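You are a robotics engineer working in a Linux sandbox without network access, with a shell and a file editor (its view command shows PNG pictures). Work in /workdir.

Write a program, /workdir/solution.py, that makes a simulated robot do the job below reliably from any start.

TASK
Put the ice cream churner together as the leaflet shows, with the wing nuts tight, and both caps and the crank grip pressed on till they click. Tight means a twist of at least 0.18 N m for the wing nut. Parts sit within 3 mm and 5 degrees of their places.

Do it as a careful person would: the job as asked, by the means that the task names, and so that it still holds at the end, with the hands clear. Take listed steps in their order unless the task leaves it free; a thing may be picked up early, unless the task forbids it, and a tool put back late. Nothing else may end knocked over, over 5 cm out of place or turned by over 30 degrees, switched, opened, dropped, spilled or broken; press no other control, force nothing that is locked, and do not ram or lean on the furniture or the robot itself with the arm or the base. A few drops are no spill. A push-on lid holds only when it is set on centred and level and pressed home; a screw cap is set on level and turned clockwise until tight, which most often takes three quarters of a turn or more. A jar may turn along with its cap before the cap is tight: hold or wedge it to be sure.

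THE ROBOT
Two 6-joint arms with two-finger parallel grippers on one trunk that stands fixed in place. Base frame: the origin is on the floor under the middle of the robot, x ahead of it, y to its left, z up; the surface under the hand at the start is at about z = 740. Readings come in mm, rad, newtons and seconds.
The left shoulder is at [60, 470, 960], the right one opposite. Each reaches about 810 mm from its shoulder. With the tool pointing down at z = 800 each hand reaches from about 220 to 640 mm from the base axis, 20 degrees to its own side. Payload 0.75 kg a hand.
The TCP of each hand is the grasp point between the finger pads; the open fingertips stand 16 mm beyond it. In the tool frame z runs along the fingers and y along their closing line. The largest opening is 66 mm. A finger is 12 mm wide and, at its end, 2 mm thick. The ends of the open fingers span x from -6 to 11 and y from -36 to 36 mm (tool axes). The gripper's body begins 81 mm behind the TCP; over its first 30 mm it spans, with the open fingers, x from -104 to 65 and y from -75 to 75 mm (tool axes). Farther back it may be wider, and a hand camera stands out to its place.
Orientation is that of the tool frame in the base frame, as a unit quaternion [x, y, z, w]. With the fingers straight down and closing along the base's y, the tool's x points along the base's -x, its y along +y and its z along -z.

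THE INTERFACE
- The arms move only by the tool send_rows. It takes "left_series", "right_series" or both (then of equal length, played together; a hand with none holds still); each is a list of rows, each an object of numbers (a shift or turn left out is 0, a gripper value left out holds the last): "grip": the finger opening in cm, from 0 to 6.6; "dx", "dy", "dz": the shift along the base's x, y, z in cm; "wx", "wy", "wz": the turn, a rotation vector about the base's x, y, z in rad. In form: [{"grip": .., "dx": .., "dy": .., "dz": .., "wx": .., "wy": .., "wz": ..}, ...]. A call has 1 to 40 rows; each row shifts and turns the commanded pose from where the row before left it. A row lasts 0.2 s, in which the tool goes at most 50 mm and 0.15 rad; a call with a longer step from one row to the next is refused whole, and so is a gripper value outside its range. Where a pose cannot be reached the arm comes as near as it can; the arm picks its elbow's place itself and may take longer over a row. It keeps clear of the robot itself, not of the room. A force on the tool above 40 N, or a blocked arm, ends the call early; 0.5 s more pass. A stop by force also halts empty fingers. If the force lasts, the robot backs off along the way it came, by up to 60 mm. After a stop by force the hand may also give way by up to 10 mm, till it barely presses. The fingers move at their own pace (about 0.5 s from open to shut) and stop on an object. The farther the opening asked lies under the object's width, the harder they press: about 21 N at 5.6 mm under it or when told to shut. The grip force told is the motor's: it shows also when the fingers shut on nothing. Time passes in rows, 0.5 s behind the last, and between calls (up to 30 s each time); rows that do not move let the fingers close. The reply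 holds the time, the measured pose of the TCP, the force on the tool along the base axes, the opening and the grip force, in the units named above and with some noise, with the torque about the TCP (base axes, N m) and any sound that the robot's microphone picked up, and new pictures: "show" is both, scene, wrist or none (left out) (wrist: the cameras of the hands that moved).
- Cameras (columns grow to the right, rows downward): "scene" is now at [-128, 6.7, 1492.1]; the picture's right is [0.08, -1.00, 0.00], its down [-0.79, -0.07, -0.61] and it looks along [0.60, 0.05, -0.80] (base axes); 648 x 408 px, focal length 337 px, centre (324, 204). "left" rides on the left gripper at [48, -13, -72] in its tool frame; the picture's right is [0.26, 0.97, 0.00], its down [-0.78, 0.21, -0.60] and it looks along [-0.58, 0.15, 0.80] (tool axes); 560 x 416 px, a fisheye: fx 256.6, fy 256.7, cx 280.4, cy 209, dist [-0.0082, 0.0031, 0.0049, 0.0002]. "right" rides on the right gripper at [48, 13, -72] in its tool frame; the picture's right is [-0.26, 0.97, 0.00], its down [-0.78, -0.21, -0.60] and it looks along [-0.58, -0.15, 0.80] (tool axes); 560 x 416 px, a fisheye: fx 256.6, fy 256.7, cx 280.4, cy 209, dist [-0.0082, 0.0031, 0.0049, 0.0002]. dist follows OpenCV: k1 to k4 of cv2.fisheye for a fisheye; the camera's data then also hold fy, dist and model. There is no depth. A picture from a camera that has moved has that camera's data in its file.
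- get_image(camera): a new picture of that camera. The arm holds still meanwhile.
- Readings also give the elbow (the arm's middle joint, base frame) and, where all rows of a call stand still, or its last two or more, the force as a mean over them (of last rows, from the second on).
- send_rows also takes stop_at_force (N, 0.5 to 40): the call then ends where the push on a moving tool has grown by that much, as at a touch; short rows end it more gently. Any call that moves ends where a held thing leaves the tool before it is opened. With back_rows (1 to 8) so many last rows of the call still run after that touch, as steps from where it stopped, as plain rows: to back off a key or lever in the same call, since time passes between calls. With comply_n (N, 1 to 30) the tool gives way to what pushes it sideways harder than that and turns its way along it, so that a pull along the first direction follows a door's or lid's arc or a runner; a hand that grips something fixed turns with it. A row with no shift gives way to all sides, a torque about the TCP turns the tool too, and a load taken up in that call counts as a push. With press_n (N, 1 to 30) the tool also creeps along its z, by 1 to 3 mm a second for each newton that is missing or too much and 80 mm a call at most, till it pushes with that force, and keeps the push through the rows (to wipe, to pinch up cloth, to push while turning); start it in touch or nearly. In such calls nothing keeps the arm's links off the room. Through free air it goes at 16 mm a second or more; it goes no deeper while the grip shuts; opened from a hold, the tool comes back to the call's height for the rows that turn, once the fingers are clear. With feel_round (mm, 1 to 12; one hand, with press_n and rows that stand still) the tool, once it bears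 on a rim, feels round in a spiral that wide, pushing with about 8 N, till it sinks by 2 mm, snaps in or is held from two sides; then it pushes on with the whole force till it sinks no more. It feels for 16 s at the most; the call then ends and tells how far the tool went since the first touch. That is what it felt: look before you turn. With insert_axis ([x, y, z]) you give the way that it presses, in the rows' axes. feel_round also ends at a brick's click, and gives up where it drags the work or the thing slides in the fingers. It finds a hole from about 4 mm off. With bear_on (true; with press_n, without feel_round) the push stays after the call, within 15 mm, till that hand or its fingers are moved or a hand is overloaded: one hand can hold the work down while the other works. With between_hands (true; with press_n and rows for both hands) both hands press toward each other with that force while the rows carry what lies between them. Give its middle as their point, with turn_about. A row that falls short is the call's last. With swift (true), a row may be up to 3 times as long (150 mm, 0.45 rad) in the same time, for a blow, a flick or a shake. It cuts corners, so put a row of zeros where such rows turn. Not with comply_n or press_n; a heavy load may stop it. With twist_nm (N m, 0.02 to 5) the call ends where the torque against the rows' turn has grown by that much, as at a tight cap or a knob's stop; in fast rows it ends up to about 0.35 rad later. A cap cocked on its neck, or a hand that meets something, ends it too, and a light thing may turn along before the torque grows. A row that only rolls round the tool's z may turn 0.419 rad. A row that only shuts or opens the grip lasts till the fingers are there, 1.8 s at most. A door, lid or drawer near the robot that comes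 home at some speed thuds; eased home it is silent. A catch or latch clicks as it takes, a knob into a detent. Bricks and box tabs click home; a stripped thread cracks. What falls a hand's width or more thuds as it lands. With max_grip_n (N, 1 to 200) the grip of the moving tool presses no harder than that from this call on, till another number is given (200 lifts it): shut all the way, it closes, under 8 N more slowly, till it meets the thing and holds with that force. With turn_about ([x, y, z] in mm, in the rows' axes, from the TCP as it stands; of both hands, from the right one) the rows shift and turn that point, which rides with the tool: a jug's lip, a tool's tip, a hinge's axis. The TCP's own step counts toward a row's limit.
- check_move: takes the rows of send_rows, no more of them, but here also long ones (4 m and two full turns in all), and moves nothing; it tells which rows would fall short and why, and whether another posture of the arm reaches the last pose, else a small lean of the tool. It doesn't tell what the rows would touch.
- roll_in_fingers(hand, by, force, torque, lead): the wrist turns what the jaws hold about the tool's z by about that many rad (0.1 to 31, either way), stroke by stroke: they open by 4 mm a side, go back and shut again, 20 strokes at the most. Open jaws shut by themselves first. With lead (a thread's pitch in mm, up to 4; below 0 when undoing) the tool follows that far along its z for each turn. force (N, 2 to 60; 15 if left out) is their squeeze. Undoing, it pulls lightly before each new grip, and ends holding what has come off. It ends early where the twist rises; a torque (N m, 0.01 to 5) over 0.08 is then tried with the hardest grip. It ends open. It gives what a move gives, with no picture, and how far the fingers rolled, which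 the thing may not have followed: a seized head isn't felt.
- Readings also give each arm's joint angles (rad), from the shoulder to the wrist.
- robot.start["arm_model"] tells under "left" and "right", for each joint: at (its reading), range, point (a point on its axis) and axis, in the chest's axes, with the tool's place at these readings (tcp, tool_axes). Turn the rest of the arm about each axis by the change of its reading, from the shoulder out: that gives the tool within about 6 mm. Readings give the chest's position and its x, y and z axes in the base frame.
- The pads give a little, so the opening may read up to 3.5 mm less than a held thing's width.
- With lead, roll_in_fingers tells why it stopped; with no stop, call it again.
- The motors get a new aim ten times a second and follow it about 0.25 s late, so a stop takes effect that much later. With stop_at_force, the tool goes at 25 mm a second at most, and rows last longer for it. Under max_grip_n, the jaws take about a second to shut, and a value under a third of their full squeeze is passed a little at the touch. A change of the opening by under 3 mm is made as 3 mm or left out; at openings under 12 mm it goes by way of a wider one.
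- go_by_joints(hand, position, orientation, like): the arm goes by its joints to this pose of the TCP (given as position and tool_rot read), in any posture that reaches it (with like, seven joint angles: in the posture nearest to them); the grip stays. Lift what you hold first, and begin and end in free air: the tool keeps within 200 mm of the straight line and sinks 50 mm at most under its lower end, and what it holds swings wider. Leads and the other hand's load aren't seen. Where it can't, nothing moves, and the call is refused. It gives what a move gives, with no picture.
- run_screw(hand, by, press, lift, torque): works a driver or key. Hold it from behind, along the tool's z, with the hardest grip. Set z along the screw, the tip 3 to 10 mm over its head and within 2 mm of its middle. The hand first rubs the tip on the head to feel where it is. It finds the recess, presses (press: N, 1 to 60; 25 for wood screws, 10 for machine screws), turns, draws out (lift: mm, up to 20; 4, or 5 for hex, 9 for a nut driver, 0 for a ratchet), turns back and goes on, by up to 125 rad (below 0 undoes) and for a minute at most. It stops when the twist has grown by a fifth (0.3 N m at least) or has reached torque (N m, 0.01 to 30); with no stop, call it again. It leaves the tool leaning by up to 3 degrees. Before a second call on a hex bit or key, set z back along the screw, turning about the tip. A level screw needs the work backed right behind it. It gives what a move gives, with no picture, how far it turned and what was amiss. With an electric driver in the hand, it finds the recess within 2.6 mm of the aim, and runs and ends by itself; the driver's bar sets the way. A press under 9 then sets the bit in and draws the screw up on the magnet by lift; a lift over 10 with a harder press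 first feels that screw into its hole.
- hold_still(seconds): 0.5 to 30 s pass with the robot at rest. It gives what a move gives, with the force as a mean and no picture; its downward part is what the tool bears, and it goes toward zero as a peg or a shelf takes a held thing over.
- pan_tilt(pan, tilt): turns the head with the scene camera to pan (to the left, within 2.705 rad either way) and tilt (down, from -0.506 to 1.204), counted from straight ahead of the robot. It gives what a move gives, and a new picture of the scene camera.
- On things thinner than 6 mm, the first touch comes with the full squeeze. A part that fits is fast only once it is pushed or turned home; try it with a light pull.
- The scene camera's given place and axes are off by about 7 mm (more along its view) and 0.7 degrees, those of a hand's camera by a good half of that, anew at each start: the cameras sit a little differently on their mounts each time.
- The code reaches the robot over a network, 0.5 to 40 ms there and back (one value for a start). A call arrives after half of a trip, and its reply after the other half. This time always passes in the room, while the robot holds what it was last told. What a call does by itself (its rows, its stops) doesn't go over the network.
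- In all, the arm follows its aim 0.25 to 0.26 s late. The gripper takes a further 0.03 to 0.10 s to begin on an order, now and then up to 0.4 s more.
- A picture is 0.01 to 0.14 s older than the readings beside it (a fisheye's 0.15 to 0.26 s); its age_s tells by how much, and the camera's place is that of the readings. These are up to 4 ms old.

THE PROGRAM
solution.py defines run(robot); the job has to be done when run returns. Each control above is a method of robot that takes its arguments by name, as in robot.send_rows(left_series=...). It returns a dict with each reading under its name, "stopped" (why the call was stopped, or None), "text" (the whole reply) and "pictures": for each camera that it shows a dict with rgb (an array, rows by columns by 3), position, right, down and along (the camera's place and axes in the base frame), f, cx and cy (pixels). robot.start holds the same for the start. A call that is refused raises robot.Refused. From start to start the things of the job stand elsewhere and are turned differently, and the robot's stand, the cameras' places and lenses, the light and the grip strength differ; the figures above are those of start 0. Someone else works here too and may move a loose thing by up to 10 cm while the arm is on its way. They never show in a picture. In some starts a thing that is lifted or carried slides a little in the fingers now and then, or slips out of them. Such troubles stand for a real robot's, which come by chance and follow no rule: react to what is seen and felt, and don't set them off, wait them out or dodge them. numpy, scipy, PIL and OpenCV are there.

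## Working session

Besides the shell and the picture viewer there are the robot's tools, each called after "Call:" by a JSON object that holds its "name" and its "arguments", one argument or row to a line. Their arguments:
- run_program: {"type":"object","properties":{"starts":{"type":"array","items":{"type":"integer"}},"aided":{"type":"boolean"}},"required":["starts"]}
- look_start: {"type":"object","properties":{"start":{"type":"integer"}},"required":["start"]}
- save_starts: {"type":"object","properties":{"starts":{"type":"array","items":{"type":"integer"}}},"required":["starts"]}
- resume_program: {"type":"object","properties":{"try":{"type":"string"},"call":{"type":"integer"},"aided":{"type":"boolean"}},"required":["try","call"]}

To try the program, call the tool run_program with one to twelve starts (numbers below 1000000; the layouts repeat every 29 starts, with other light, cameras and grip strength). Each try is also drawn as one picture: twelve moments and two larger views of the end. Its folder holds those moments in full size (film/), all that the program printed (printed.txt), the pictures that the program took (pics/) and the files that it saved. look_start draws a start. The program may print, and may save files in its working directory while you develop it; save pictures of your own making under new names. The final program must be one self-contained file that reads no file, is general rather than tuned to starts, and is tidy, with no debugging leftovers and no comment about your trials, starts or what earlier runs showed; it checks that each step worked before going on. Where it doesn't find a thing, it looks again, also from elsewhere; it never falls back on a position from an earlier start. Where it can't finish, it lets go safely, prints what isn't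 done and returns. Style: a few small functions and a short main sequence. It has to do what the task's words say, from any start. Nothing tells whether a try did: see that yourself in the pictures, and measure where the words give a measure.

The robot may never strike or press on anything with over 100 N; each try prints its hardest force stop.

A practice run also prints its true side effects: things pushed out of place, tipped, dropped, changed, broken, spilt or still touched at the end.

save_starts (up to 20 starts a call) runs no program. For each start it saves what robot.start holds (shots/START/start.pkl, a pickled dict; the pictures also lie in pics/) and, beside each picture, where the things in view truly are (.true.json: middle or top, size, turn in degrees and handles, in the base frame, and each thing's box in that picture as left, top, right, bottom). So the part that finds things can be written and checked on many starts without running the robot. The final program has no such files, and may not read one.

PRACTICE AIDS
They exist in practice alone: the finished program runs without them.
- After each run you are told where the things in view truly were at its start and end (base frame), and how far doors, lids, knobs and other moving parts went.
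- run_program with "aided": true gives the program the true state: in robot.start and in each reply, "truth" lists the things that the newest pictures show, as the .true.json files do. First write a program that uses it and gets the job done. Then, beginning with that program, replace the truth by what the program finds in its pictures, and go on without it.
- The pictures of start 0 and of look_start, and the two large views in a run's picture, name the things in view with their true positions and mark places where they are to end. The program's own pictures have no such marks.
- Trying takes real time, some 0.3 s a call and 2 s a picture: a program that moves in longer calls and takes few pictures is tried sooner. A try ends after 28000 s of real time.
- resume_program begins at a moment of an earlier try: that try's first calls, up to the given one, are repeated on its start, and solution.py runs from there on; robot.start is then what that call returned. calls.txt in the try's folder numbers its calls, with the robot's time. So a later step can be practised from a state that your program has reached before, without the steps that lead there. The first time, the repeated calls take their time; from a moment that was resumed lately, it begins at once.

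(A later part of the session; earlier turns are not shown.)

```bash
cd /workdir; cat src/plan.py src/tune.py
```

```text
from things import *
from arm import *


# ---------------------------------------------------------------- room to move

def skin(x0, x1, y0, y1, z0, z1):
    axes = [np.linspace(a, b, int((b - a) / 17) + 2) for a, b in ((x0, x1), (y0, y1), (z0, z1))]
    points = np.stack(np.meshgrid(*axes), -1).reshape(-1, 3)
    return points[((points == (x0, y0, z0)) | (points == (x1, y1, z1))).any(1)]


BODY = np.r_[skin(-28, 28, -76, 76, -125, -78), skin(-108, -45, -28, 28, -150, -85),
             skin(30, 66, -30, 30, -110, -70), skin(-40, 40, -40, 40, -280, -150)]
DECK = (180, 850)  # how far ahead and how high up the hands keep off the robot's own deck
FINGER = np.r_[Shape(Hull(WEDGE), spacing=5).points, WEDGE, KNUCKLE]


def finger_points(opening):
    finger = FINGER + Y * np.reshape(opening, (-1, 1, 1)) / 2
    return np.concatenate([finger, finger * (1, -1, 1)], 1)


def carried(poses, points):
    return np.float32(points) @ np.float32(poses[..., :3, :3]).swapaxes(-1, -2) + np.float32(poses[..., None, :3, 3])


def raised(poses, height):
    return frame(Z * height) @ poses


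class Relief:
    """How high things stand all over the table."""

    CELL = 1.5

    def __init__(self, table, things):
        leaflet = cv2.dilate(np.minimum(np.cumsum(table.leaflet, 0) * CELL * 1.8, 265), np.ones((3, 3)))
        fixed = np.where(GROUND[..., 0] < DECK[0], DECK[1], TABLE + leaflet)
        self.heights = cv2.resize(np.float32(fixed), None, fx=CELL / self.CELL, fy=CELL / self.CELL)
        for thing in things:
            points = apply(thing.pose, np.r_[thing.shape.points, thing.shape.filling])
            np.maximum.at(self.heights.ravel(), self.cells(points), np.float32(points[:, 2]))
        self.widened = {}

    def cells(self, points):
        rows, columns = (np.clip((points[..., i] - GROUND[0, 0, i]) / self.CELL + 0.5, 0, size - 1).astype(np.int32)
                         for i, size in enumerate(self.heights.shape))
        return rows * self.heights.shape[1] + columns

    def room(self, points, margin):
        """How far the lowest of the points is above everything within the margin around it."""
        if margin not in self.widened:
            disc = cv2.getStructuringElement(cv2.MORPH_ELLIPSE, (round(margin / self.CELL) * 2 + 1,) * 2)
            self.widened[margin] = cv2.dilate(self.heights, disc)
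        return (points[..., 2] - self.widened[margin].take(self.cells(points))).min(-1)

    def crowding(self, tools, openings, roomy=5):
        """The cost of having the hand at these poses: infinite where it would touch something."""
        body, fingers = carried(tools, BODY), carried(tools, finger_points(openings))
        fits = (self.room(body, 10) > 3) & (self.room(fingers, 1.5) > -0.5)
        return np.where(fits, 0.4 * (self.room(body, 20) < 10) + 0.6 * (self.room(fingers, roomy) < -0.5), np.inf)


def strain(arm, tools, rise):
    """The cost of the postures for these tool poses: infinite if the arm cannot also rise from there."""
    spare = np.minimum(leeway(arm.angles(tools)), leeway(arm.angles(raised(tools, rise))))
    tilt = np.arccos(np.clip(-tools[..., 2, 2], -1, 1))
    return np.where((spare > 0.04) & (tilt < 1.25), tilt ** 2 + 0.08 / np.maximum(spare, 0.04), np.inf)


# ---------------------------------------------------------------- grasps

AROUND = np.radians(np.arange(0, 360, 10))
RISES = {"tub": 90, "pack": 120, "can": 135, "dasher": 140, "lid": 90}


Pinch = namedtuple("Pinch", "frame width cost askew", defaults=(0.0, (0, 0, 0)))


def pinches(kind):
    """Where a thing may be pinched (y is the closing line), and how far askew the fingers may come at it."""
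    def across(point, bearing):
        return frame(point, Z * (bearing - np.pi / 2))

    def around(height, width):
        return [Pinch(across(Z * height, bearing), width) for bearing in AROUND[:18]]

    def wall(radius, height, width):
        return [Pinch(across((*polar(radius, bearing), height), bearing), width) for bearing in AROUND]

    def end_to_end(height, length):
        return [Pinch(frame((0, 2 * up, height), X * up * np.pi / 2), length, 3, (lean, 0, askew))
                for up in (1, -1) for lean in (0, -0.12, 0.12) for askew in (0, -0.25, 0.25)]

    slants = np.arange(-2, 3) * 0.3
    return {
        "tub": wall(74, 70, 9), "can": wall(41.5, 103, 2), "dasher": around(130, 10), "lid": around(19, 25.4),
        "pack": [Pinch(across((*polar(56.5, along), 88 - 8 * abs(lean)), along), 21, 4 * abs(along), (lean, 0, askew))
                 for along in (0, -0.25, 0.25) for lean in slants for askew in slants],
        "bridge": [Pinch(across(point, bearing), width, cost, (0, 0, askew)) for askew in (0, -0.25, 0.25)
                   for point, bearing, width, cost in (((0, -27, 7), 0, 30, 0), ((25, 0, 7), np.pi / 2, 34, 1),
                                                       ((-25, 0, 7), np.pi / 2, 34, 1))],
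        "large gear": around(15, 21), "small gear": around(15, 19), "grip": around(26, 19) + end_to_end(22.5, 45),
        "black cap": around(9.5, 17.6), "white cap": around(9.5, 15),
        "nut": [Pinch(across((0, y, 15), 0), 34, 1) for y in (1.2, -1.2)] + end_to_end(10, 20)
        + [Pinch(across(Z * 7.5, np.pi / 2), 14)]}[kind]


class Grasps:
    """All the ways to hold a kind of thing: the tool's pose in its frame, before and after the fingers square it."""

    def __init__(self, kind):
        self.kind = kind
        tilts = np.radians(np.arange(-180, 180, 5 if kind in ("nut", "bridge") else 10))
        turns = [turned(Y, tilt) @ flip @ frame(-PINCH) for flip in quarters(2) for tilt in tilts]
        rows = [(p.frame @ frame(turn=p.askew) @ turn, p.frame @ turn, p.width, p.cost, norm(p.askew))
                for p in pinches(kind) for turn in turns]
        self.poses, self.squared, self.widths, costs, askew = map(np.array, zip(*rows))
        self.costs, self.openings = costs + 7 * askew, np.minimum(self.widths + 12 + 30 * askew, OPEN)
        self.askew, by_the_hub = askew, (self.squared[:, 2, 2] < -0.999) & (self.widths < 15)
        self.final = np.where(by_the_hub | (kind != "nut"), 0, np.inf)

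    def own_costs(self, table, pose, holds):
        """What each grasp costs with only the thing itself and the table top in the way."""
        pose = frame((400, 0, pose[2, 3]), pose[:3, :3])
        tools, costs = pose @ holds, np.full(len(holds), np.inf)
        down = (tools[:, 2, 2] < -0.3) & (abs((pose @ self.squared)[:, 2, 1]) < 0.4)
        costs[down] = Relief(table, [Thing(self.kind, pose)]).crowding(tools[down], self.openings[down], 3)
        return costs + self.costs

    def efforts(self, arms, poses, holds, own, relief=None):
        """The cost of each grasp by each arm, for the thing at each of the poses."""
        tools = poses[:, None] @ holds[np.isfinite(own)]
        costs = np.full((len(poses), len(arms), len(own)), np.inf)
        costs[..., np.isfinite(own)] = np.stack([strain(a, tools, RISES.get(self.kind, 70)) for a in arms], 1)
        costs += own
        for chunk in np.array_split(np.argwhere(np.isfinite(costs)), 1 + costs.size // 6000) if relief else ():
            pose, _, grasp = chunk.T
            costs[tuple(chunk.T)] += relief.crowding(poses[pose] @ holds[grasp], self.openings[grasp])
        return costs


grasps_for = cache(Grasps)


# ---------------------------------------------------------------- routes

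REGRASP = 4.0
Route = namedtuple("Route", "cost arm grasp places costs")


def free_spots(table, thing, others, stance, count=350):
    """Poses on the table, in the given stance, where there is room for the thing, with their costs."""
    free = np.uint8(table.vacant).copy()
    for other in others:
        outline = cv2.convexHull(np.float32(apply(other.pose, other.shape.points)[:, 1::-1] - GROUND[0, 0, ::-1]))
        cv2.fillConvexPoly(free, np.int32(outline / CELL), 0)
    space = cv2.distanceTransform(free, cv2.DIST_L2, 5) * CELL
    tries = np.random.default_rng(0).uniform((250, -1, 0), (660, 1, 2 * np.pi), (3000, 3))
    tries[:, 1] *= 200 + 380 * tries[:, 1] ** 4
    middle = frame(apply(stance, thing.shape.middle) * (-1, -1, 0)) @ stance
    spots = np.array([upright(*spot, 0) @ middle for spot in tries])
    room = on_plan(space, carried(spots, thing.shape.filling[:80])).min(1)
    spots, room = spots[room > 22][:count], room[room > 22][:count]
    return spots, np.maximum(55 - room, 0) / 20


def pick_costs(arms, table, thing, relief):
    """What it costs each arm to pick a thing up by each grasp."""
    grasps = grasps_for(thing.kind)
    own = grasps.own_costs(table, thing.pose, grasps.poses)
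    return grasps.efforts(arms, thing.pose[None], grasps.poses, own, relief)[0]


def route(arms, table, thing, others, goals, reserved=()):
    """The best way to take a thing toward one of its goals, setting it down on the way if need be."""
    grasps, relief = grasps_for(thing.kind), Relief(table, others)
    picks, standing = pick_costs(arms, table, thing, relief), grasps.own_costs(table, upright(0, 0), grasps.squared)
    puts = grasps.efforts(arms, goals, grasps.squared, standing + grasps.final, relief).min(0, initial=np.inf)
    relief, places, costs = Relief(table, [*others, *reserved]), [goals], [np.zeros(len(goals))]
    totals, stances = picks + puts, [upright(0, 0)]
    if lean_of(thing.pose) > 0.7:
        stances += [thing.pose] + [upright(0, 0, z=TABLE + 2) @ turned(X, a) for a in (-0.25, 0.25)
                                   if thing.kind == "nut"]
    puts = np.minimum(puts, 6 * REGRASP)
    for stance in stances:
        spots, fees = free_spots(table, thing, [*others, *reserved], stance)
        fees += REGRASP + 3 * min(lean_of(stance), 1)
        onward = 6 * REGRASP
        if totals.min() > picks.min() + fees.min(initial=np.inf):
            own = grasps.own_costs(table, stance, grasps.squared)
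            own[(picks.min(0) > picks.min() + 5) & (grasps.costs > 1.5)] = np.inf
            there = grasps.efforts(arms, spots, grasps.squared, own, relief)
            for _ in range(2):
                onward = (there + puts).min((1, 2))
                detours = (there + (fees + onward)[:, None, None]).min(0)
                puts = np.minimum(puts, detours)
            totals = np.minimum(totals, picks + detours)
        places.append(spots)
        costs.append(fees + onward)
    arm, grasp = np.unravel_index(totals.argmin(), totals.shape)
    costs[0] += grasps.final[grasp]
    return Route(totals.min(), arms[arm], grasp, np.concatenate(places), np.concatenate(costs))


def best_place(arm, thing, hold, opening, relief, way):
    """The index of the place on a route that suits the way the thing is now held, or None."""
    tools = way.places @ hold
    costs = way.costs + strain(arm, tools, RISES.get(thing.kind, 70))
    costs[np.isfinite(costs)] += relief.crowding(tools[np.isfinite(costs)], opening)
    return costs.argmin() if np.isfinite(costs.min()) else None


def distance_to(starts, ends, points):
    """How near each stretch on the table comes to the points."""
    along, offsets = (ends - starts)[:, None], points[:, :2] - starts[:, None]
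    shares = np.clip((offsets * along).sum(2) / np.maximum((along * along).sum(2), 1), 0, 1)
    return np.linalg.norm(offsets - shares[..., None] * along, axis=2).min(1)


def churner_at(site):
    """The room that the churner takes up there, whichever way round its bridge goes."""
    return [Thing("tub", site)] + [Thing("bridge", raised(site, POST_TOP) @ turn) for turn in quarters(2)]


def work_site(arms, table, tub, others):
    """Where the tub should stand for both arms to work on it, and the things that are in its way there."""
    here = np.r_[tub.pose[:2, 3], yaw_of(tub.pose)]
    sites = lattice((280, -150, here[2] - 1.5), (480, 200, here[2] - 1), 10).reshape(-1, 3)
    sites = np.r_[[here], np.concatenate([sites + Z * turn for turn in np.arange(0, 3.1, 0.15)])]
    shoulders = np.array([shoulder(side)[:2] for side in SIDES])[:, None]
    studs = np.array([np.linalg.norm(sites[:, :2] + polar(post, sites[:, 2]) - shoulders, axis=2)
                      for post in (POST, -POST)])
    middle = np.linalg.norm(sites[:, :2] - shoulders, axis=2)
    costs = (np.maximum(studs.min(1).max(0) - 510, 0) / 15) ** 2 + (np.maximum(middle - 520, 0) ** 2).sum(0) / 45 ** 2
    nut_side = int(sum(t.middle[1] for t in others if t.kind == "nut") < 0)
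    costs += np.clip(studs[:, nut_side].max(0) - 515, 0, 25) / 2
    costs += 100 * (on_plan(cv2.distanceTransform(table.open, cv2.DIST_L2, 5), sites[None])[0] * CELL < 85)
    costs[1:] += 3 + np.linalg.norm(sites[1:] - here, axis=1) / 150 + abs(sites[1:, 2] - here[2])
    starts = np.broadcast_to(here[:2], (len(sites), 2))
    blocks = np.array([distance_to(starts, sites[:, :2], apply(t.pose, t.shape.filling[:40])) < 112 for t in others])
    blocks[:, 0] = False

    def easy(thing, around):
        return pick_costs(arms, table, thing, Relief(table, around)).min() < 3

    fees = [100 if t.kind in ("rest", "bridge") else 2.5 + 8 * (not easy(t, [tub])) for t in others]
    checked = set()
    while (best := (costs + fees @ blocks).argmin()) not in checked:
        checked.add(best)
        site, alike = upright(*sites[best]), np.linalg.norm((sites - sites[best]) * (1, 1, 60), axis=1) < 16
        for i, thing in enumerate(others):
            if thing.kind != "rest" and norm(thing.middle[:2] - site[:2, 3]) < 200 and not blocks[i, best]:
                blocks[i, alike] |= not easy(thing, churner_at(site)) and easy(thing, [])
    return upright(*sites[best]), [t for t, block in zip(others, blocks[:, best]) if block]
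from things import *
from arm import *


# ---------------------------------------------------------------- calibration

ERRORS = np.array([0.05] * 6 + [3, 3, 3, 0.006, 0.006, 0.001])
SURVEY = [(0.15, 290, 1000, 0, -0.3, 0), (0.05, 420, 1030, 0.35, 0.5, 0), (-0.45, 440, 1010, 0.35, 1.2, -0.9),
          (-0.5, 340, 980, 0, 2.5, 0), (-0.75, 520, 1040, 0.5, 0, 0), (-0.85, 450, 990, 0.35, -1.3, 1.2),
          (-1.1, 500, 980, 0.15, -0.4, 0), (-0.7, 360, 1020, 0.25, -2.4, -1.4)]
WANDER = np.repeat([0.8, 0.003], 3)


def find_mount(arm, views):
    """Finds how the camera sits on the hand, from the edges of the open fingers."""
    plain = [View(view.picture, camera_mount(arm.side)) for view in views]
    knuckles = [(fingers(OPEN, tuple(KNUCKLE)), np.eye(4))]
    fit = Fit(plain, fingers(OPEN), np.eye(4), camera_spread(plain[0], np.eye(4), 4, 0.007), knuckles)
    arm.mount = inv(fit.pose) @ camera_mount(arm.side)


def align(view, things, shift, swing):
    """Corrects the pose of a view by the things in it."""
    group = Shape(*[Placed(solid, thing.pose) for thing in things for solid in thing.shape.solids], spacing=3)
    fit = Fit(view, group, np.eye(4), camera_spread(view, np.eye(4), shift, swing))
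    view.pose = inv(fit.pose) @ view.pose


def calibrate(arms, views, things):
    """Adjusts the arms' errors, the views' poses and the things' poses to each other."""
    sizes = [12] * len(arms) + [6] * len(views) + [t.freedom(1, 1).shape[1] for t in things]
    slot = dict(zip(arms + views + things, np.split(np.eye(sum(sizes)), np.cumsum(sizes))))
    traces = [(v, t, Trace(v, t.shape, t.pose, solids(things, t), 120)) for v in views for t in things]
    for reach in (3, 3, 2, 2, 1.5, 1.2):
        terms = [(slot[arm], np.diag(ERRORS ** -2), -arm.errors / ERRORS ** 2) for arm in arms]
        for view in views:
            rows, weights = slot[view], np.repeat([8, 0.012], 3) ** -2
            miss = gap(view.pose, View.stated(view.picture))
            if view.arm:
                side, q = view.arm.side, view.q + view.arm.offsets
                joints = about(forward(side, q)[:3, 3] - view.pose[:3, 3]) @ jacobian(side, q)
                rows = rows - np.c_[joints, about(shoulder(side) - view.pose[:3, 3])] @ slot[view.arm]
                miss = gap(view.pose, view.arm.pose(view.q) @ view.arm.mount)
                weights = WANDER ** -2 / (1 + norm(miss / WANDER) ** 2 / 25)
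            terms.append((rows, np.diag(weights), weights * miss))
        for view, thing, trace in traces:
            if len(trace.index) > 11:
                trace.move_to(thing.pose)
                known, pull = trace.evidence(reach)
                depth = np.r_[thing.middle - view.pose[:3, 3], 0, 0, 0] * 0.03
                blind = np.eye(6) - np.outer(known @ depth, depth) / (depth @ known @ depth + 8)
                known, pull = blind @ known, blind @ pull
                carried = about(view.pose[:3, 3] - thing.pose[:3, 3]) @ slot[view]
                terms.append((thing.freedom(1, 0.02) @ slot[thing] - carried, known / 8, pull / 8))
        step = np.linalg.solve(sum(rows.T @ known @ rows for rows, known, _ in terms) + np.eye(sum(sizes)) / 100,
                               sum(rows.T @ pull for rows, _, pull in terms))
        for arm in arms:
            arm.correct(arm.errors + slot[arm] @ step)
        for view in views:
            view.pose = nudged(view.pose, slot[view] @ step)
        for thing in things:
            thing.pose = nudged(thing.pose, thing.freedom(1, 0.02) @ slot[thing] @ step)


def find_all(views, table, kinds, things, fallen=False):
    """Adds to the known things those that are missing."""
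    for kind in kinds:
        while sum(thing.kind == kind for thing in things) < KINDS[kind].count:
            thing = find(views, table, kind, things, KINDS[kind].stances[:None if fallen else 1])
            if not thing:
                break
            things.append(thing)
    return things


def understand(arms, scene, views):
    """Calibrates the arms by the things in their pictures, and gives the table and the things."""
    things = [t for t in find_all([scene], Table([scene]), list(KINDS)[:5], []) if t.score > 0.47]
    for arm in arms:
        find_mount(arm, [view for view in views if view.arm is arm][:3])
    for swing in (0.05, 0.012):
        for view in views:
            view.pose = view.arm.pose(view.q) @ view.arm.mount
            align(view, things, 100 * swing + 3, swing)
        calibrate(arms, [scene] + views, things)
    for view in views:
        view.pose = view.arm.pose(view.q) @ view.arm.mount
    table = Table([scene] + views)
    things = find_all([scene] + views, table, KINDS, [])
    for thing in things:
        orient(best_views(views, thing, 6), thing, solids(things, thing))
    calibrate(arms, [scene] + views, things)
    table = Table([scene] + views)
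    for bridge in (thing for thing in things if thing.kind == "bridge"):
        table.avoid(bridge.middle)
    return table, things


def tour(robot, arms, move, round_=0):
    """Looks the table over with the head and with both hands, from other places in each round."""
    views = []
    for arm in arms:
        move(arm, arm.home())
    scene = View(robot.pan_tilt(pan=0, tilt=0.9)["pictures"]["scene"])
    for arm in arms:
        for stance in SURVEY:
            move(arm, arm.over(*stance + np.sin(2.0 * round_) * np.array([0.14, 0, 0, 0, 0.45, 0])))
            views.append(arm.look())
        move(arm, arm.home())
    return scene, views
```

```bash
cd /workdir; cat devlib.py s.py v.py solution.py; cat src/geom.py; cat runs/038_start2/printed.txt
```

```text
"""dev: counting robot, state save/load"""
import sys,os; os.environ['OMP_NUM_THREADS']='1'; os.environ['OPENBLAS_NUM_THREADS']='1'
sys.path.insert(0,'/workdir/src')
import pickle, numpy as np
np.set_printoptions(precision=2,suppress=True,linewidth=170)
DEG=np.array([1,1,1,57.3,57.3,57.3])
class Counted:
    def __init__(s,robot,n=0): s.__dict__.update(r=robot,n=n,start=robot.start,Refused=robot.Refused)
    def __getattr__(s,k):
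        f=getattr(s.r,k)
        def call(**kw):
            s.n+=1
            if s.n>getattr(Counted,'LIMIT',1e9): raise SystemExit('call limit')
            return f(**kw)
        return call
class Saver(pickle.Pickler):
    def persistent_id(s,o):
        from shapes import Shape
        from parts import SHAPES
        if isinstance(o,Counted): return 'robot'
        if isinstance(o,Shape):
            for k,v in SHAPES.items():
                if v is o: return k
def save(robot,name,state):
    with open(f'{name}.state','wb') as f: Saver(f).dump((robot.n,state))
    print('saved',name,'call',robot.n)
def load(robot,path):
    from parts import SHAPES
    r=Counted(robot) if robot else None
    class L(pickle.Unpickler):
        def persistent_load(s,k): return r if k=='robot' else SHAPES[k]
    n,state=L(open('/workdir/runs/'+path+'.state','rb')).load()
    if r: r.n=n
    return r,state
def truth(robot,*names):
    r=robot.get_image(camera='scene')
    for t in r['truth']['things'] if isinstance(r['truth'],dict) else r['truth']:
        if any(n in t['name'] for n in names): print('TRUE',{k:t[k] for k in t if k not in('box','size')})
def log_views(bench):
    """every wrist view goes to views.pkl with the calibrated poses"""
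    from arm import Arm
    plain=Arm.look
    def look(arm):
        v=plain(arm)
        with open('views.pkl','ab') as f:
            pickle.dump(dict(n=arm.robot.n,side=arm.side,picture=v.picture,pose=v.pose,tool=v.tool,mount=arm.mount,opening=arm.opening,q=arm.q,
                 held=arm.held and arm.held.kind,hold=arm.hold,things=[(t.kind,t.pose) for t in bench.things],truth=arm.reply.get('truth')),f)
        return v
    Arm.look=look
    send=Arm.send
    def logged(arm,aims,*a,**k):
        q0=arm.q
        try: send(arm,aims,*a,**k)
        finally:
            if 'heard:' in arm.reply['text']: print('  HEARD',arm.robot.n,arm.reply['text'].partition('heard:')[2])
        r=arm.reply
        with open('sends.pkl','ab') as f:
            pickle.dump(dict(n=arm.robot.n,side=arm.side,aims=aims,q0=q0,q=arm.q,t=r['t'],w=np.r_[r[arm.side+'_wrist_force'],r[arm.side+'_moment']],held=arm.held and arm.held.kind,stopped=arm.stopped,trim=arm.trim.copy(),text=r['text']),f)
    Arm.send=logged
def records(path):
    out=[]
    with open(f'/workdir/runs/{path}.pkl','rb') as f:
        while True:
            try: out.append(pickle.load(f))
            except EOFError: return out
def views(run):
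    from view import View
    from hand import mask_fingers
    out={}
    with open(f'/workdir/runs/{run}/views.pkl','rb') as f:
        while True:
            try: d=pickle.load(f)
            except EOFError: return out
            v=View(d['picture'],d['pose']); mask_fingers(v,d['mount'],d['opening']); v.__dict__.update({k:d[k] for k in d if k not in('picture','pose')}); out[d['n']]=v
def world(s):
    """calibrated survey of run 015: arms, table, things, views"""
    from c8 import offline
    from parts import SHAPES
    class L(pickle.Unpickler):
        def persistent_load(s,k): return SHAPES[k]
    arms,table,things,poses=L(open(f'/workdir/tmp/w{s}.pkl','rb')).load()
    _,V=offline(s)
    for v,p in zip(V,poses): v.pose=p
    return arms,table,things,V
def dev_run(robot,troubles=7):
    """full job with logging; gives up after so many troubles"""
    import job,builtins,time
    r=Counted(robot); count=[0]; t0=time.time()
    def watch(bench):
        log_views(bench); save(r,'s',bench)
        print('things',[(t.kind,float(round(t.score,2))) for t in bench.things])
    job.watch=watch; job.keep=lambda bench,name:(save(r,name,bench),print('real %.0f s'%(time.time()-t0)))
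    def say(*a,**k):
        print(*a,'@',r.n,flush=True)
        if a and str(a[0]).startswith('Trying') and 'otherwise' not in a[0]:
            count[0]+=1
            if count[0]>troubles: raise SystemExit
    job.print=say
    try: job.run(r)
    except SystemExit: print('GAVE UP (dev limit)')
def dev_resume(robot,path,troubles=7,upto=15):
    """the rest of the job from a saved state"""
    import job
    r,bench=load(robot,path); log_views(bench); count=[0]
    def say(*a,**k):
        print(*a,'@',r.n,flush=True)
        if a and str(a[0]).startswith('Trying') and 'otherwise' not in a[0]:
            count[0]+=1
            if count[0]>troubles: raise SystemExit
    job.print=say
    name=path.split('/')[1]; done=int(name[1:])+1 if name[1:] else 0
    try:
        if not name[1:]: job.persist(bench,job.place_tub)
        for i in range(done,upto):
            if not job.persist(bench,job.fit_part,job.STEPS[i]): print('FAILED',job.STEPS[i]); break
            save(r,f's{i}',bench)
        for arm in bench.arms: bench.travel(arm,arm.home())
    except SystemExit: print('GAVE UP (dev limit)')
# s.py RUN FROM TO : the logged sends
from devlib import *
from job import *
for d in records(sys.argv[1]+'/sends'):
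    if int(sys.argv[2])<=d['n']<=int(sys.argv[3]):
        print(d['n'],d['side'][0],len(d['aims']),'t %.1f'%d['t'],'aim',np.array(d['aims'][-1]),'q',d['q'],'tcp',forward(d['side'],d['q'])[:3,3],'w',d['w'],d['held'],d['stopped'])
# v.py RUN KINDS CALLS... : overlay of the believed poses on logged views
from devlib import *
from calib import draw,sheet
from job import *
V=views(sys.argv[1]); kinds=sys.argv[2].split(',')
if len(sys.argv)<4: print([(n,v.held) for n,v in V.items()]); sys.exit()
ims=[]
for n in sys.argv[3:]:
    v=V[int(n)]; items=[]
    T=[(k,p) for k,p in v.things if k==kinds[0]]
    k,p=min(T,key=lambda t:norm(t[1][:3,3]-v.tool[:3,3]))
    if v.held==k: p=v.tool@inv(v.hold)
    items=[(SHAPES[k],p)]
    A=v.pixels(apply(p,SHAPES[k].points)); c=(A.min(0)+A.max(0))/2; r=(A.max(0)-A.min(0)).max()/2+int(os.environ.get('PAD',25)); size=int(os.environ.get('SIZE',520))
    items+=[(SHAPES[k],v.tool@inv(v.hold) if v.held==k else p) for k,p in v.things if k in kinds[1:]]
    s=size/(2*r); lo=c-r
    im=cv2.warpAffine(v.rgb[...,::-1].copy(),np.array([[s,0,-lo[0]*s],[0,s,-lo[1]*s]]),(size,size),flags=cv2.INTER_CUBIC)
    if not os.environ.get('RAW'):
      for (S,p),col in zip(items,[(255,0,255),(0,255,255),(0,255,0),(255,255,0),(0,0,255)]*5):
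        for q in v.pixels(apply(p,S.points[visible_edges(v,S,p,[o for o in items if o[1] is not p],3000)])): cv2.circle(im,tuple(np.round((q-lo)*s*16).astype(int)),12,col,-1,cv2.LINE_AA,4)
    cv2.putText(im,n,(4,14),0,0.5,(0,255,255),1); ims.append(im)
sheet(ims,cols=min(3,len(ims)))
import sys; sys.path.insert(0,'/workdir')
from devlib import *
def run(robot): dev_resume(robot,'037_start2/s7')
from collections import namedtuple
from contextlib import suppress
from functools import cache, cached_property

import cv2
import numpy as np
from scipy.spatial import ConvexHull
from scipy.spatial.transform import Rotation

X, Y, Z = np.eye(3)
TABLE = 740.0


# ---------------------------------------------------------------- geometry

def unit(v):
    return v / np.maximum(np.linalg.norm(v, axis=-1, keepdims=True), 1e-9)


def norm(v):
    return float(np.linalg.norm(v))


def wrap(angle, period=2 * np.pi):
    return (angle + period / 2) % period - period / 2


def frame(at=(0, 0, 0), turn=(0, 0, 0)):
    """A pose (4 by 4) from a place and a rotation vector or matrix."""
    pose = np.eye(4)
    turn = np.asarray(turn, float)
    pose[:3, :3] = turn if turn.ndim == 2 else cv2.Rodrigues(turn)[0]
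    pose[:3, 3] = at
    return pose


def turned(axis, angle):
    return frame(turn=axis * angle)


def inv(pose):
    return frame(-pose[:3, :3].T @ pose[:3, 3], pose[:3, :3].T)


def apply(pose, points):
    return np.asarray(points, float) @ pose[:3, :3].T + pose[:3, 3]


def rotvec(pose):
    return Rotation.from_matrix(pose[:3, :3]).as_rotvec()


def yaw_of(pose):
    return np.arctan2(pose[1, 0], pose[0, 0])


def lean_of(pose):
    return np.arccos(np.clip(pose[2, 2], -1, 1))


def upright(x, y, yaw=0.0, z=TABLE):
    return frame((x, y, z), Z * yaw)


def nudged(pose, step):
    """The pose shifted by step[:3] and turned about its own origin by step[3:]."""
    return frame(pose[:3, 3] + step[:3], frame(turn=step[3:])[:3, :3] @ pose[:3, :3])


def gap(a, b):
    """The step that nudges pose a onto pose b."""
    return np.r_[b[:3, 3] - a[:3, 3], rotvec(b @ inv(a))]


def polar(radius, angles):
    return np.stack([radius * np.cos(angles), radius * np.sin(angles)], -1)


def circle(radius, count=32, at=(0, 0)):
    return polar(radius, np.arange(count) * 2 * np.pi / count) + at


def lattice(low, high, step):
    return np.stack(np.meshgrid(*[np.arange(a, b, step) for a, b in zip(low, high)], indexing="ij"), -1)


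def level(points, z):
    return np.concatenate([points, np.full_like(points[..., :1], z)], -1)


def about(arm):
    """Turns a step about a point into the same step about an origin that lies arm before it."""
    return np.block([[np.eye(3), np.cross(np.eye(3), arm)], [np.zeros((3, 3)), np.eye(3)]])
carry 432 nut right 0.71 [ 363.82 -246.13  750.93]
  see 435 nut 0.74 [ 0.8   0.71 -0.27 -0.03 -0.59  0.51]
  shut 12.7 14 [0.41 0.34 0.62] 25.1
  hold 444 0.73 [-0.36 -0.57 -0.31 -0.34  0.35 -0.36] 12.7
  hold 447 0.71 [ 0.03 -0.09  0.08 -0.3   0.3   0.03] 12.7
  hold 449 0.64 [ 0.16 -0.1   0.2  -0.08 -0.24  0.18] 12.7
  hold 451 0.69 [-0.14  0.09 -0.14  0.15  0.18  0.08] 12.7
  churner 0.46 [-0.72 -0.04  0.15  0.01  0.04  0.05] 2
  see 451 tub 0.54 [-0.34  0.29  0.6   0.07  0.21 -0.08]
  over 12 [-1.7   0.   12.36 -0.02 -0.04  0.18]
  hold 458 0.72 [-0.2   0.55 -0.44  0.5   1.4   1.81] 12.4
  started [  1.7   -1.22   4.95   0.76   0.25 103.7 ] 0.69 None
  churner 0.52 [ 0.87 -2.07 -0.22  0.   -0.01  0.41] 2
  see 462 nut 0.75 [ 0.72  0.05  0.25 -0.01  0.02 -0.51]
  churner 0.45 [ 1.17  2.78  0.04  0.01  0.01 -1.54] 2
  see 468 nut 0.71 [ 0.35 -0.39  0.21  0.   -0.    1.58]
  hub 13.3 [-0.12  0.06  0.02 -0.08  0.08 -0.  ]
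  stroke -1.06 1.59 13.1 0.11 5.88
  churner 0.47 [-1.51 -1.01  0.07  0.01  0.01  0.75] 2
  see 475 nut 0.74 [ 0.58 -0.41 -0.35 -0.01 -0.02 -8.87]
  hub 13.6 [ 0.73 -1.03 -1.53 -0.13  0.16  0.31]
  stroke -1.61 1.59 13.6 0.13 5.14
  churner 0.44 [ 0.71 -0.41  0.02  0.01 -0.01 -0.44] 2
  see 481 nut 0.65 [ -0.03  -0.09   0.14   0.    -0.   -12.02]
  hub 13.1 [-0.17 -0.55  0.12  0.09  0.03 -0.33]
  stroke -1.53 1.59 13.1 0.13 4.81
  churner 0.5 [ 0.51 -1.57  0.11  0.02  0.02  0.22] 1
  see 488 nut 0.67 [  0.14   0.06  -0.04  -0.    -0.   -11.55]
  hub 13.6 [-0.13 -0.44 -0.92 -0.02  0.22  0.22]
  stroke -1.56 1.59 13.6 0.09 4.31
  churner 0.46 [-0.07 -0.91  0.14  0.03  0.01 -0.33] 2
  see 494 nut 0.67 [  0.08  -0.1    0.22  -0.02  -0.   -12.86]
  hub 22.3 [-1.18 -1.61 -2.38 -0.32  0.14  0.02]
Trying again: the fingers missed the nut. @ 496
  churner 0.49 [ 1.82  0.76 -0.    0.   -0.02  0.33] 1
  see 504 nut 0.71 [-0.19  0.25 -0.09  0.01  0.    0.13]
  hub 12.7 [ 1.02 -0.3   0.65  0.36 -0.14 -0.11]
  stroke -1.53 1.59 12.4 0.08 3.97
  churner 0.49 [ 1.33 -1.95  0.03  0.02 -0.    0.99] 1
  see 511 nut 0.74 [-0.04 -0.17 -0.18 -0.01 -0.01 -8.14]
  hub 23.0 [-0.13 -1.88 -2.56 -0.31  0.37  0.33]
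Trying again: the fingers missed the nut. @ 513
  churner 0.51 [ 1.29  0.74  0.03  0.01 -0.01  1.01] 1
  see 521 nut 0.71 [-0.13  0.13 -0.16  0.01 -0.02  0.25]
  hub 13.6 [-0.1  -1.4  -1.33 -0.18  0.05  0.13]
  stroke -1.64 1.59 13.6 0.1 3.16
  churner 0.4 [-0.17 -1.01  0.02  0.01 -0.01 -0.58] 2
  see 527 nut 0.65 [  0.12  -0.05   0.07  -0.01  -0.   -12.07]
  hub 0.0 [  7.57 -12.16  -2.59  -0.67   0.25  -1.4 ]
Trying again: the fingers missed the nut. @ 530
  churner 0.43 [ 3.29  2.97  0.13  0.02 -0.    3.73] 2
  see 538 nut 0.43 [-0.21 -0.06  0.03  0.    0.01 -2.25]
  hub 12.9 [ 0.37  0.29 -0.23  0.27 -0.2   0.03]
  stroke -1.56 1.59 12.9 0.1 2.78
  churner 0.44 [ 0.78 -1.05 -0.1   0.01 -0.01  0.24] 2
  see 544 nut 0.7 [  0.12   0.07   0.02  -0.01  -0.01 -24.02]
  hub 13.3 [ 0.09 -0.43 -1.52 -0.06  0.21  0.03]
  stroke -1.33 1.59 13.3 0.13 2.33
  churner 0.46 [ 0.08 -0.36 -0.01  0.01  0.   -0.52] 2
  see 550 nut 0.65 [  0.11   0.03  -0.03  -0.    -0.02 -11.14]
  hub 12.4 [-0.23 -0.26 -0.26  0.05 -0.    0.05]
  stroke -1.56 1.59 12.2 0.11 1.86
  churner 0.43 [ 0.89 -0.97 -0.05  0.   -0.01  0.39] 2
  see 556 nut 0.69 [-0.05  0.05  0.08  0.02 -0.01 -0.16]
  hub 12.7 [ 0.37 -0.09  0.83  0.06 -0.02 -0.28]
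  stroke -1.74 1.59 12.7 0.11 1.47
  churner 0.5 [-0.26  0.18 -0.06  0.    0.   -0.05] 1
  see 563 nut 0.66 [  0.17  -0.15   0.08  -0.    -0.01 -11.28]
  hub 12.4 [ 0.5   0.01 -1.16 -0.04 -0.01  0.12]
  stroke -1.57 1.59 12.2 0.1 1.05
  churner 0.51 [ 1.   -1.61 -0.08 -0.   -0.    0.58] 1
  see 569 nut 0.69 [-0.02  0.04  0.09  0.01 -0.01 -7.89]
  hub 12.7 [-0.11 -0.43 -0.5   0.07  0.22  0.14]
  stroke -1.62 -0.54 12.7 -0.12 0.67
  proof -0.47 -0.1 stopped in row 4 (right hand): the torque grew by the amount asked; the commanded pose is now the measured one
  churner 0.51 [ 1.04 -0.95 -0.08  0.01 -0.01 -0.12] 1
saved s8 call 577
carry 577 nut right 8.62 [ 371.46 -399.79  746.17]
  see 581 nut 0.79 [ 1.28 -0.32  0.58  0.75  1.01 -1.84]
  shut 33.4 34 [-0.28 -0.44  0.35] 6.5
  hold 591 0.81 [-0.38  0.29 -0.42  1.12 -0.2   0.67] 33.1
  hold 593 0.76 [-0.36 -1.01 -0.37  0.04  1.44 -2.54] 33.1
  see 600 nut 0.73 [-1.01  1.01  0.46 -0.46 -0.08  1.83]
carry 600 nut right 0.34 [ 380.14 -392.84  750.46]
  see 603 nut 0.66 [-0.01  0.8   0.47  0.31  0.96  0.26]
  shut 12.4 14 [-0.28 -0.12  0.84] 24.7
  hold 610 0.72 [ 0.39 -0.38 -1.25 -0.25 -0.74  0.27] 12.4
  hold 613 0.71 [ 0.25 -0.06  0.53 -0.35 -0.06 -0.13] 12.4
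  hold 615 0.75 [-0.09 -0.07 -0.15 -0.13  0.06  0.18] 12.4
  hold 617 0.77 [-0.04 -0.01  0.12 -0.02  0.36 -0.13] 12.4
  churner 0.51 [-1.12 -0.67  0.31  0.04 -0.01  0.68] 1
  see 617 tub 0.66 [-0.1   0.39  0.98 -0.02 -0.05 -0.14]
  over 12 [ 0.01  0.24 14.16  0.35 -0.26  0.21]
  hold 624 0.72 [-0.53  0.46 -0.83 -0.28  2.72 10.05] 12.2
  started [  0.87   0.19   4.82   0.35   0.3  112.37] 0.39 None
  churner 0.57 [ 0.68 -1.03 -0.01 -0.   -0.01 -0.68] 1
  see 628 nut 0.71 [-0.42  0.25  0.44 -0.02  0.01  0.84]
  churner 0.45 [-0.54  2.09  0.28  0.02 -0.02  0.16] 2
  see 634 nut 0.67 [-0.03 -1.02  0.14 -0.   -0.   -0.16]
  hub 13.1 [ 1.26 -0.18  0.17  0.19  0.19 -0.05]
  stroke -1.23 1.59 12.9 0.1 5.74
  churner 0.48 [-1.05 -0.97  0.17  0.    0.01 -0.25] 2
  see 641 nut 0.71 [ 0.31 -0.22 -0.18  0.02 -0.01  2.23]
  hub 13.6 [ 0.13 -0.13  0.87  0.06  0.09  0.04]
  stroke -1.77 1.59 13.6 0.09 5.13
  churner 0.49 [-0.04  0.05  0.24 -0.    0.01 -0.03] 1
  see 647 nut 0.63 [  0.12  -0.1    0.34   0.03   0.01 -10.96]
  hub 13.3 [-0.6  -0.65 -1.21 -0.09  0.05 -0.07]
  stroke -1.57 1.59 13.1 0.13 4.94
  churner 0.52 [-0.66  0.47  0.13 -0.    0.01 -0.34] 1
  see 653 nut 0.71 [-0.03 -0.21 -0.04  0.02 -0.01 -4.26]
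  hub 13.6 [-0.95  0.19 -2.37 -0.11  0.19  0.05]
  stroke -1.66 1.59 13.6 0.09 4.38
  churner 0.46 [  2.79  20.49   0.24  -0.     0.01 -16.79] 2
  see 659 nut 0.69 [ -0.78  -0.63  -0.11  -0.01  -0.   -11.25]
  hub 2.3 [ 2.51 -3.23 -0.63 -0.35  0.16 -0.38]
Trying again: the fingers missed the nut. @ 661
  churner 0.37 [-1.35  3.32  0.18 -0.   -0.01  0.26] 2
  see 670 nut 0.47 [-1.16  1.43  0.04  0.02  0.02 -1.82]
  hub 13.6 [-0.44 -0.04 -1.16  0.51  0.07 -0.11]
  stroke -0.17 1.59 13.6 0.14 3.53
  churner 0.38 [-0.33  0.2   0.03 -0.01  0.    0.87] 2
  see 676 nut 0.46 [  1.68   1.55   0.94   0.04  -0.04 -12.68]
  hub 12.9 [-0.62 -0.35  1.32 -0.58  0.02 -0.11]
  stroke -1.55 1.58 12.7 0.1 3.82
  churner 0.41 [-0.21 -1.24  0.09 -0.01  0.01 -0.02] 2
  see 682 nut 0.49 [-0.03 -0.39  0.4  -0.01  0.    4.17]
  hub 13.6 [-1.17 -1.31 -0.05  0.01  0.09  0.12]
  stroke -1.83 1.59 13.6 0.1 2.95
  churner 0.37 [ 1.87  1.08  0.05 -0.01 -0.01 -1.6 ] 2
  see 688 nut 0.42 [ -0.73   0.55   0.67   0.03  -0.01 -10.88]
  hub 13.3 [-0.8  -0.52 -3.15  0.29  0.03 -0.06]
  stroke -1.53 1.59 13.1 0.12 1.53
  churner 0.35 [ 0.83 -2.66  0.04 -0.    0.01 -4.47] 2
  see 694 nut 0.39 [-4.45  0.2  -0.37 -0.02  0.05  1.99]
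  hub 13.3 [ 0.43  0.55 -0.28 -0.03 -0.09  0.01]
  stroke -1.69 1.59 13.1 0.2 -2.42
  churner 0.32 [ 2.5   2.57  0.01  0.   -0.   -6.33] 2
  see 700 nut 0.39 [-4.13  2.81 -0.12  0.03  0.05 -7.32]
  hub 13.1 [ 0.83 -0.43  0.29 -0.25 -0.22  0.05]
  stroke -1.5 1.59 12.9 0.06 -6.25
  churner 0.39 [-2.71 10.84 -0.    0.   -0.01 -6.53] 2
  see 706 nut 0.4 [-0.   -3.05 -0.47 -0.05  0.03  7.34]
  hub 2.3 [ 1.37 -0.15 -0.95 -0.14 -0.04 -0.07]
Trying again: the fingers missed the nut. @ 708
Trying again: no nut is to be seen. @ 711
  churner 0.37 [ 7.42 -2.65 -0.43  0.02  0.02  2.47] 3
stock [('large gear', 0.64), ('small gear', 0.65), ('grip', 0.61), ('white cap', 0.54), ('black cap', 0.51), ('rest', 0.64)]
Trying again: no nut is to be seen. @ 748
  churner 0.38 [ 4.11 -3.95  0.25 -0.02 -0.02  0.23] 3
stock [('large gear', 0.64), ('small gear', 0.61), ('grip', 0.59), ('white cap', 0.56), ('black cap', 0.56), ('rest', 0.58)]
Trying again: no nut is to be seen. @ 785
GAVE UP (dev limit)
```

```bash
cd /workdir; export OMP_NUM_THREADS=1 OPENBLAS_NUM_THREADS=1; python3 s.py 038_start2 486 498 | cut -c1-230; echo; python3 s.py 038_start2 525 531| cut -c1-230; echo; python3 s.py 038_start2 652 662| cut -c1-230; PAD=60 python3 v.py 038_start2 nut,bridge 488 494 511 527 653 659
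```

```text
486 r 2 t 1199.1 aim [0.67 0.57 1.2  0.03 1.4  1.6 ] q [0.68 0.58 1.2  0.03 1.4  1.6 ] tcp [ 444.79 -152.82  916.9 ] w [-4.3  -2.6   1.4   0.14 -0.06  0.08] None None
487 r 27 t 1205.0 aim [ 0.68  0.57  1.2   0.03  1.4  -1.74] q [ 0.68  0.58  1.2   0.02  1.4  -1.74] tcp [ 443.3  -150.71  915.  ] w [ 0.7   0.1   0.6   0.01 -0.09 -0.06] None None
488 r 1 t 1205.7 aim [ 0.68  0.57  1.2   0.03  1.4  -1.74] q [ 0.68  0.58  1.2   0.03  1.4  -1.74] tcp [ 443.21 -150.61  914.9 ] w [ 0.3   0.3   0.5  -0.07 -0.07 -0.07] None None
489 r 8 t 1208.3 aim [ 0.69  0.57  1.19  0.03  1.4  -1.56] q [ 0.7   0.57  1.2   0.02  1.4  -1.55] tcp [ 440.29 -143.74  919.1 ] w [ 1.8   2.6   3.   -0.12  0.05 -0.1 ] None None
490 r 2 t 1209.5 aim [ 0.69  0.57  1.19  0.03  1.4  -1.56] q [ 0.7   0.58  1.2   0.03  1.4  -1.56] tcp [ 440.29 -145.09  918.5 ] w [-3.3  -2.7   3.9   0.05 -0.09  0.09] None None
491 r 26 t 1215.2 aim [0.68 0.57 1.19 0.03 1.4  1.6 ] q [0.68 0.58 1.2  0.02 1.4  1.59] tcp [ 444.31 -150.01  917.89] w [ 1.    0.5   5.2   0.14 -0.08  0.09] None None
492 r 2 t 1216.7 aim [0.68 0.57 1.19 0.03 1.4  1.6 ] q [0.68 0.58 1.2  0.02 1.4  1.6 ] tcp [ 444.2  -150.02  917.9 ] w [-3.   -3.2   0.2   0.03 -0.14 -0.07] None None
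493 r 27 t 1222.7 aim [ 0.69  0.57  1.19  0.03  1.4  -1.75] q [ 0.69  0.58  1.21  0.03  1.4  -1.74] tcp [ 439.72 -148.38  913.41] w [ 4.4   3.6   2.7  -0.17  0.01 -0.06] None None
494 r 1 t 1223.3 aim [ 0.69  0.57  1.19  0.03  1.4  -1.75] q [ 0.69  0.58  1.21  0.03  1.4  -1.75] tcp [ 439.4  -148.59  913.  ] w [ 4.5   4.4   1.4  -0.11  0.03 -0.09] None None
495 r 8 t 1226.0 aim [ 0.68  0.56  1.2   0.03  1.4  -1.53] q [ 0.69  0.57  1.22  0.02  1.39 -1.52] tcp [ 442.78 -150.73  918.2 ] w [ 2.2   1.2   2.6  -0.08  0.03 -0.09] None None
496 r 2 t 1231.8 aim [ 0.68  0.56  1.2   0.03  1.4  -1.53] q [ 0.69  0.57  1.22  0.02  1.39 -1.52] tcp [ 442.17 -151.83  916.99] w [-1.2  -0.7   3.1  -0.02  0.03 -0.04] None None
497 r 2 t 1232.7 aim [ 0.68  0.56  1.2   0.03  1.4  -1.53] q [ 0.69  0.57  1.22  0.02  1.39 -1.52] tcp [ 441.28 -151.63  916.59] w [-3.8  -1.5   0.6   0.06 -0.01 -0.06] None None
498 r 6 t 1234.4 aim [ 0.68  0.53  1.12  0.03  1.51 -1.53] q [ 0.69  0.55  1.14  0.02  1.5  -1.52] tcp [ 441.21 -151.8   950.21] w [ 3.9   4.4   1.2  -0.14  0.02  0.  ] None None

525 r 2 t 1292.8 aim [0.67 0.59 1.16 0.03 1.42 1.6 ] q [0.68 0.6  1.16 0.03 1.43 1.59] tcp [ 449.23 -149.39  917.91] w [-4.7  -4.   -1.6   0.01 -0.1  -0.05] None None
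526 r 27 t 1298.8 aim [ 0.68  0.59  1.16  0.03  1.42 -1.76] q [ 0.69  0.6   1.17  0.03  1.42 -1.75] tcp [ 445.13 -144.99  913.8 ] w [-2.1  -1.6  -0.2   0.   -0.12 -0.06] None None
527 r 1 t 1299.5 aim [ 0.68  0.59  1.16  0.03  1.42 -1.76] q [ 0.69  0.6   1.17  0.03  1.42 -1.75] tcp [ 445.13 -144.98  913.8 ] w [-1.3   0.    0.2   0.02 -0.11 -0.02] None None
528 r 8 t 1302.2 aim [ 0.67  0.58  1.16  0.03  1.42 -1.55] q [ 0.68  0.59  1.17  0.02  1.41 -1.54] tcp [ 448.4  -147.79  919.99] w [ 0.4   1.9   2.3  -0.11  0.05 -0.09] None None
529 r 8 t 1304.3 aim [ 0.67  0.58  1.16  0.03  1.42 -1.55] q [ 0.68  0.59  1.18  0.02  1.41 -1.54] tcp [ 449.29 -150.    917.19] w [-1.8  -1.3   1.2  -0.03 -0.08 -0.08] None None
530 r 2 t 1306.0 aim [ 0.67  0.58  1.16  0.03  1.42 -1.55] q [ 0.65  0.59  1.18  0.02  1.41 -1.54] tcp [ 456.62 -161.4   916.81] w [ 0.7  -4.    3.4   0.07  0.06 -0.06] None None
531 r 2 t 1308.0 aim [ 0.67  0.58  1.16  0.03  1.42 -1.55] q [ 0.65  0.59  1.18  0.02  1.42 -1.54] tcp [ 456.42 -161.3   916.8 ] w [-2.4  -2.2   0.3   0.01 -0.1  -0.01] None None

652 r 27 t 1610.8 aim [ 1.02  0.56  1.21  0.03  1.39 -1.74] q [ 1.02  0.57  1.23  0.02  1.39 -1.73] tcp [315.23 -45.6  914.61] w [-3.5  -5.3  -0.3   0.08 -0.05 -0.1 ] None None
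653 r 1 t 1611.5 aim [ 1.02  0.56  1.21  0.03  1.39 -1.74] q [ 1.02  0.57  1.22  0.02  1.4  -1.74] tcp [315.   -46.31 914.61] w [-4.5  -7.7   0.    0.1   0.   -0.07] None None
654 r 8 t 1613.9 aim [ 1.03  0.56  1.21  0.03  1.39 -1.67] q [ 1.04  0.56  1.22  0.02  1.39 -1.66] tcp [308.39 -38.32 919.39] w [-0.1   1.5   3.6  -0.08 -0.03 -0.07] None None
655 r 2 t 1615.4 aim [ 1.03  0.56  1.21  0.03  1.39 -1.67] q [ 1.04  0.57  1.22  0.03  1.39 -1.66] tcp [308.   -38.82 917.51] w [-2.3  -3.1   1.9   0.17 -0.01  0.  ] None None
656 r 27 t 1623.8 aim [1.02 0.56 1.21 0.03 1.39 1.6 ] q [1.02 0.57 1.22 0.03 1.39 1.59] tcp [314.5  -42.51 916.81] w [ 0.4   1.3   3.5   0.15 -0.07  0.09] None None
657 r 2 t 1624.9 aim [1.02 0.56 1.21 0.03 1.39 1.6 ] q [1.02 0.57 1.23 0.03 1.38 1.59] tcp [314.48 -42.91 916.01] w [ 2.9   5.    2.5  -0.07  0.06  0.08] None None
658 r 27 t 1630.8 aim [ 1.03  0.56  1.21  0.03  1.39 -1.76] q [ 1.03  0.57  1.23  0.02  1.4  -1.76] tcp [311.  -44.4 914.5] w [-5.6  -9.4  -1.9   0.08 -0.07 -0.1 ] None None
659 r 1 t 1631.5 aim [ 1.03  0.56  1.21  0.03  1.39 -1.76] q [ 1.03  0.57  1.22  0.03  1.4  -1.76] tcp [310.91 -44.42 914.61] w [-5.1  -8.8  -0.7   0.11 -0.03 -0.09] None None
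660 r 8 t 1634.5 aim [ 1.03  0.74  0.88  0.03  1.54 -1.27] q [ 1.03  0.74  0.89  0.02  1.54 -1.27] tcp [333.4   -4.03 921.21] w [-0.2   1.    2.4   0.04 -0.08 -0.09] None None
661 r 2 t 1635.7 aim [ 1.03  0.74  0.88  0.03  1.54 -1.27] q [ 1.02  0.75  0.89  0.02  1.54 -1.27] tcp [336.3  -6.6 919.6] w [-1.4  -2.    2.7   0.07 -0.07 -0.07] None None
662 r 2 t 1636.8 aim [ 1.03  0.74  0.88  0.03  1.54 -1.27] q [ 1.02  0.75  0.89  0.03  1.54 -1.27] tcp [335.3   -6.08 919.38] w [-1.8  -1.1   0.7  -0.03 -0.07 -0.06] None None
```

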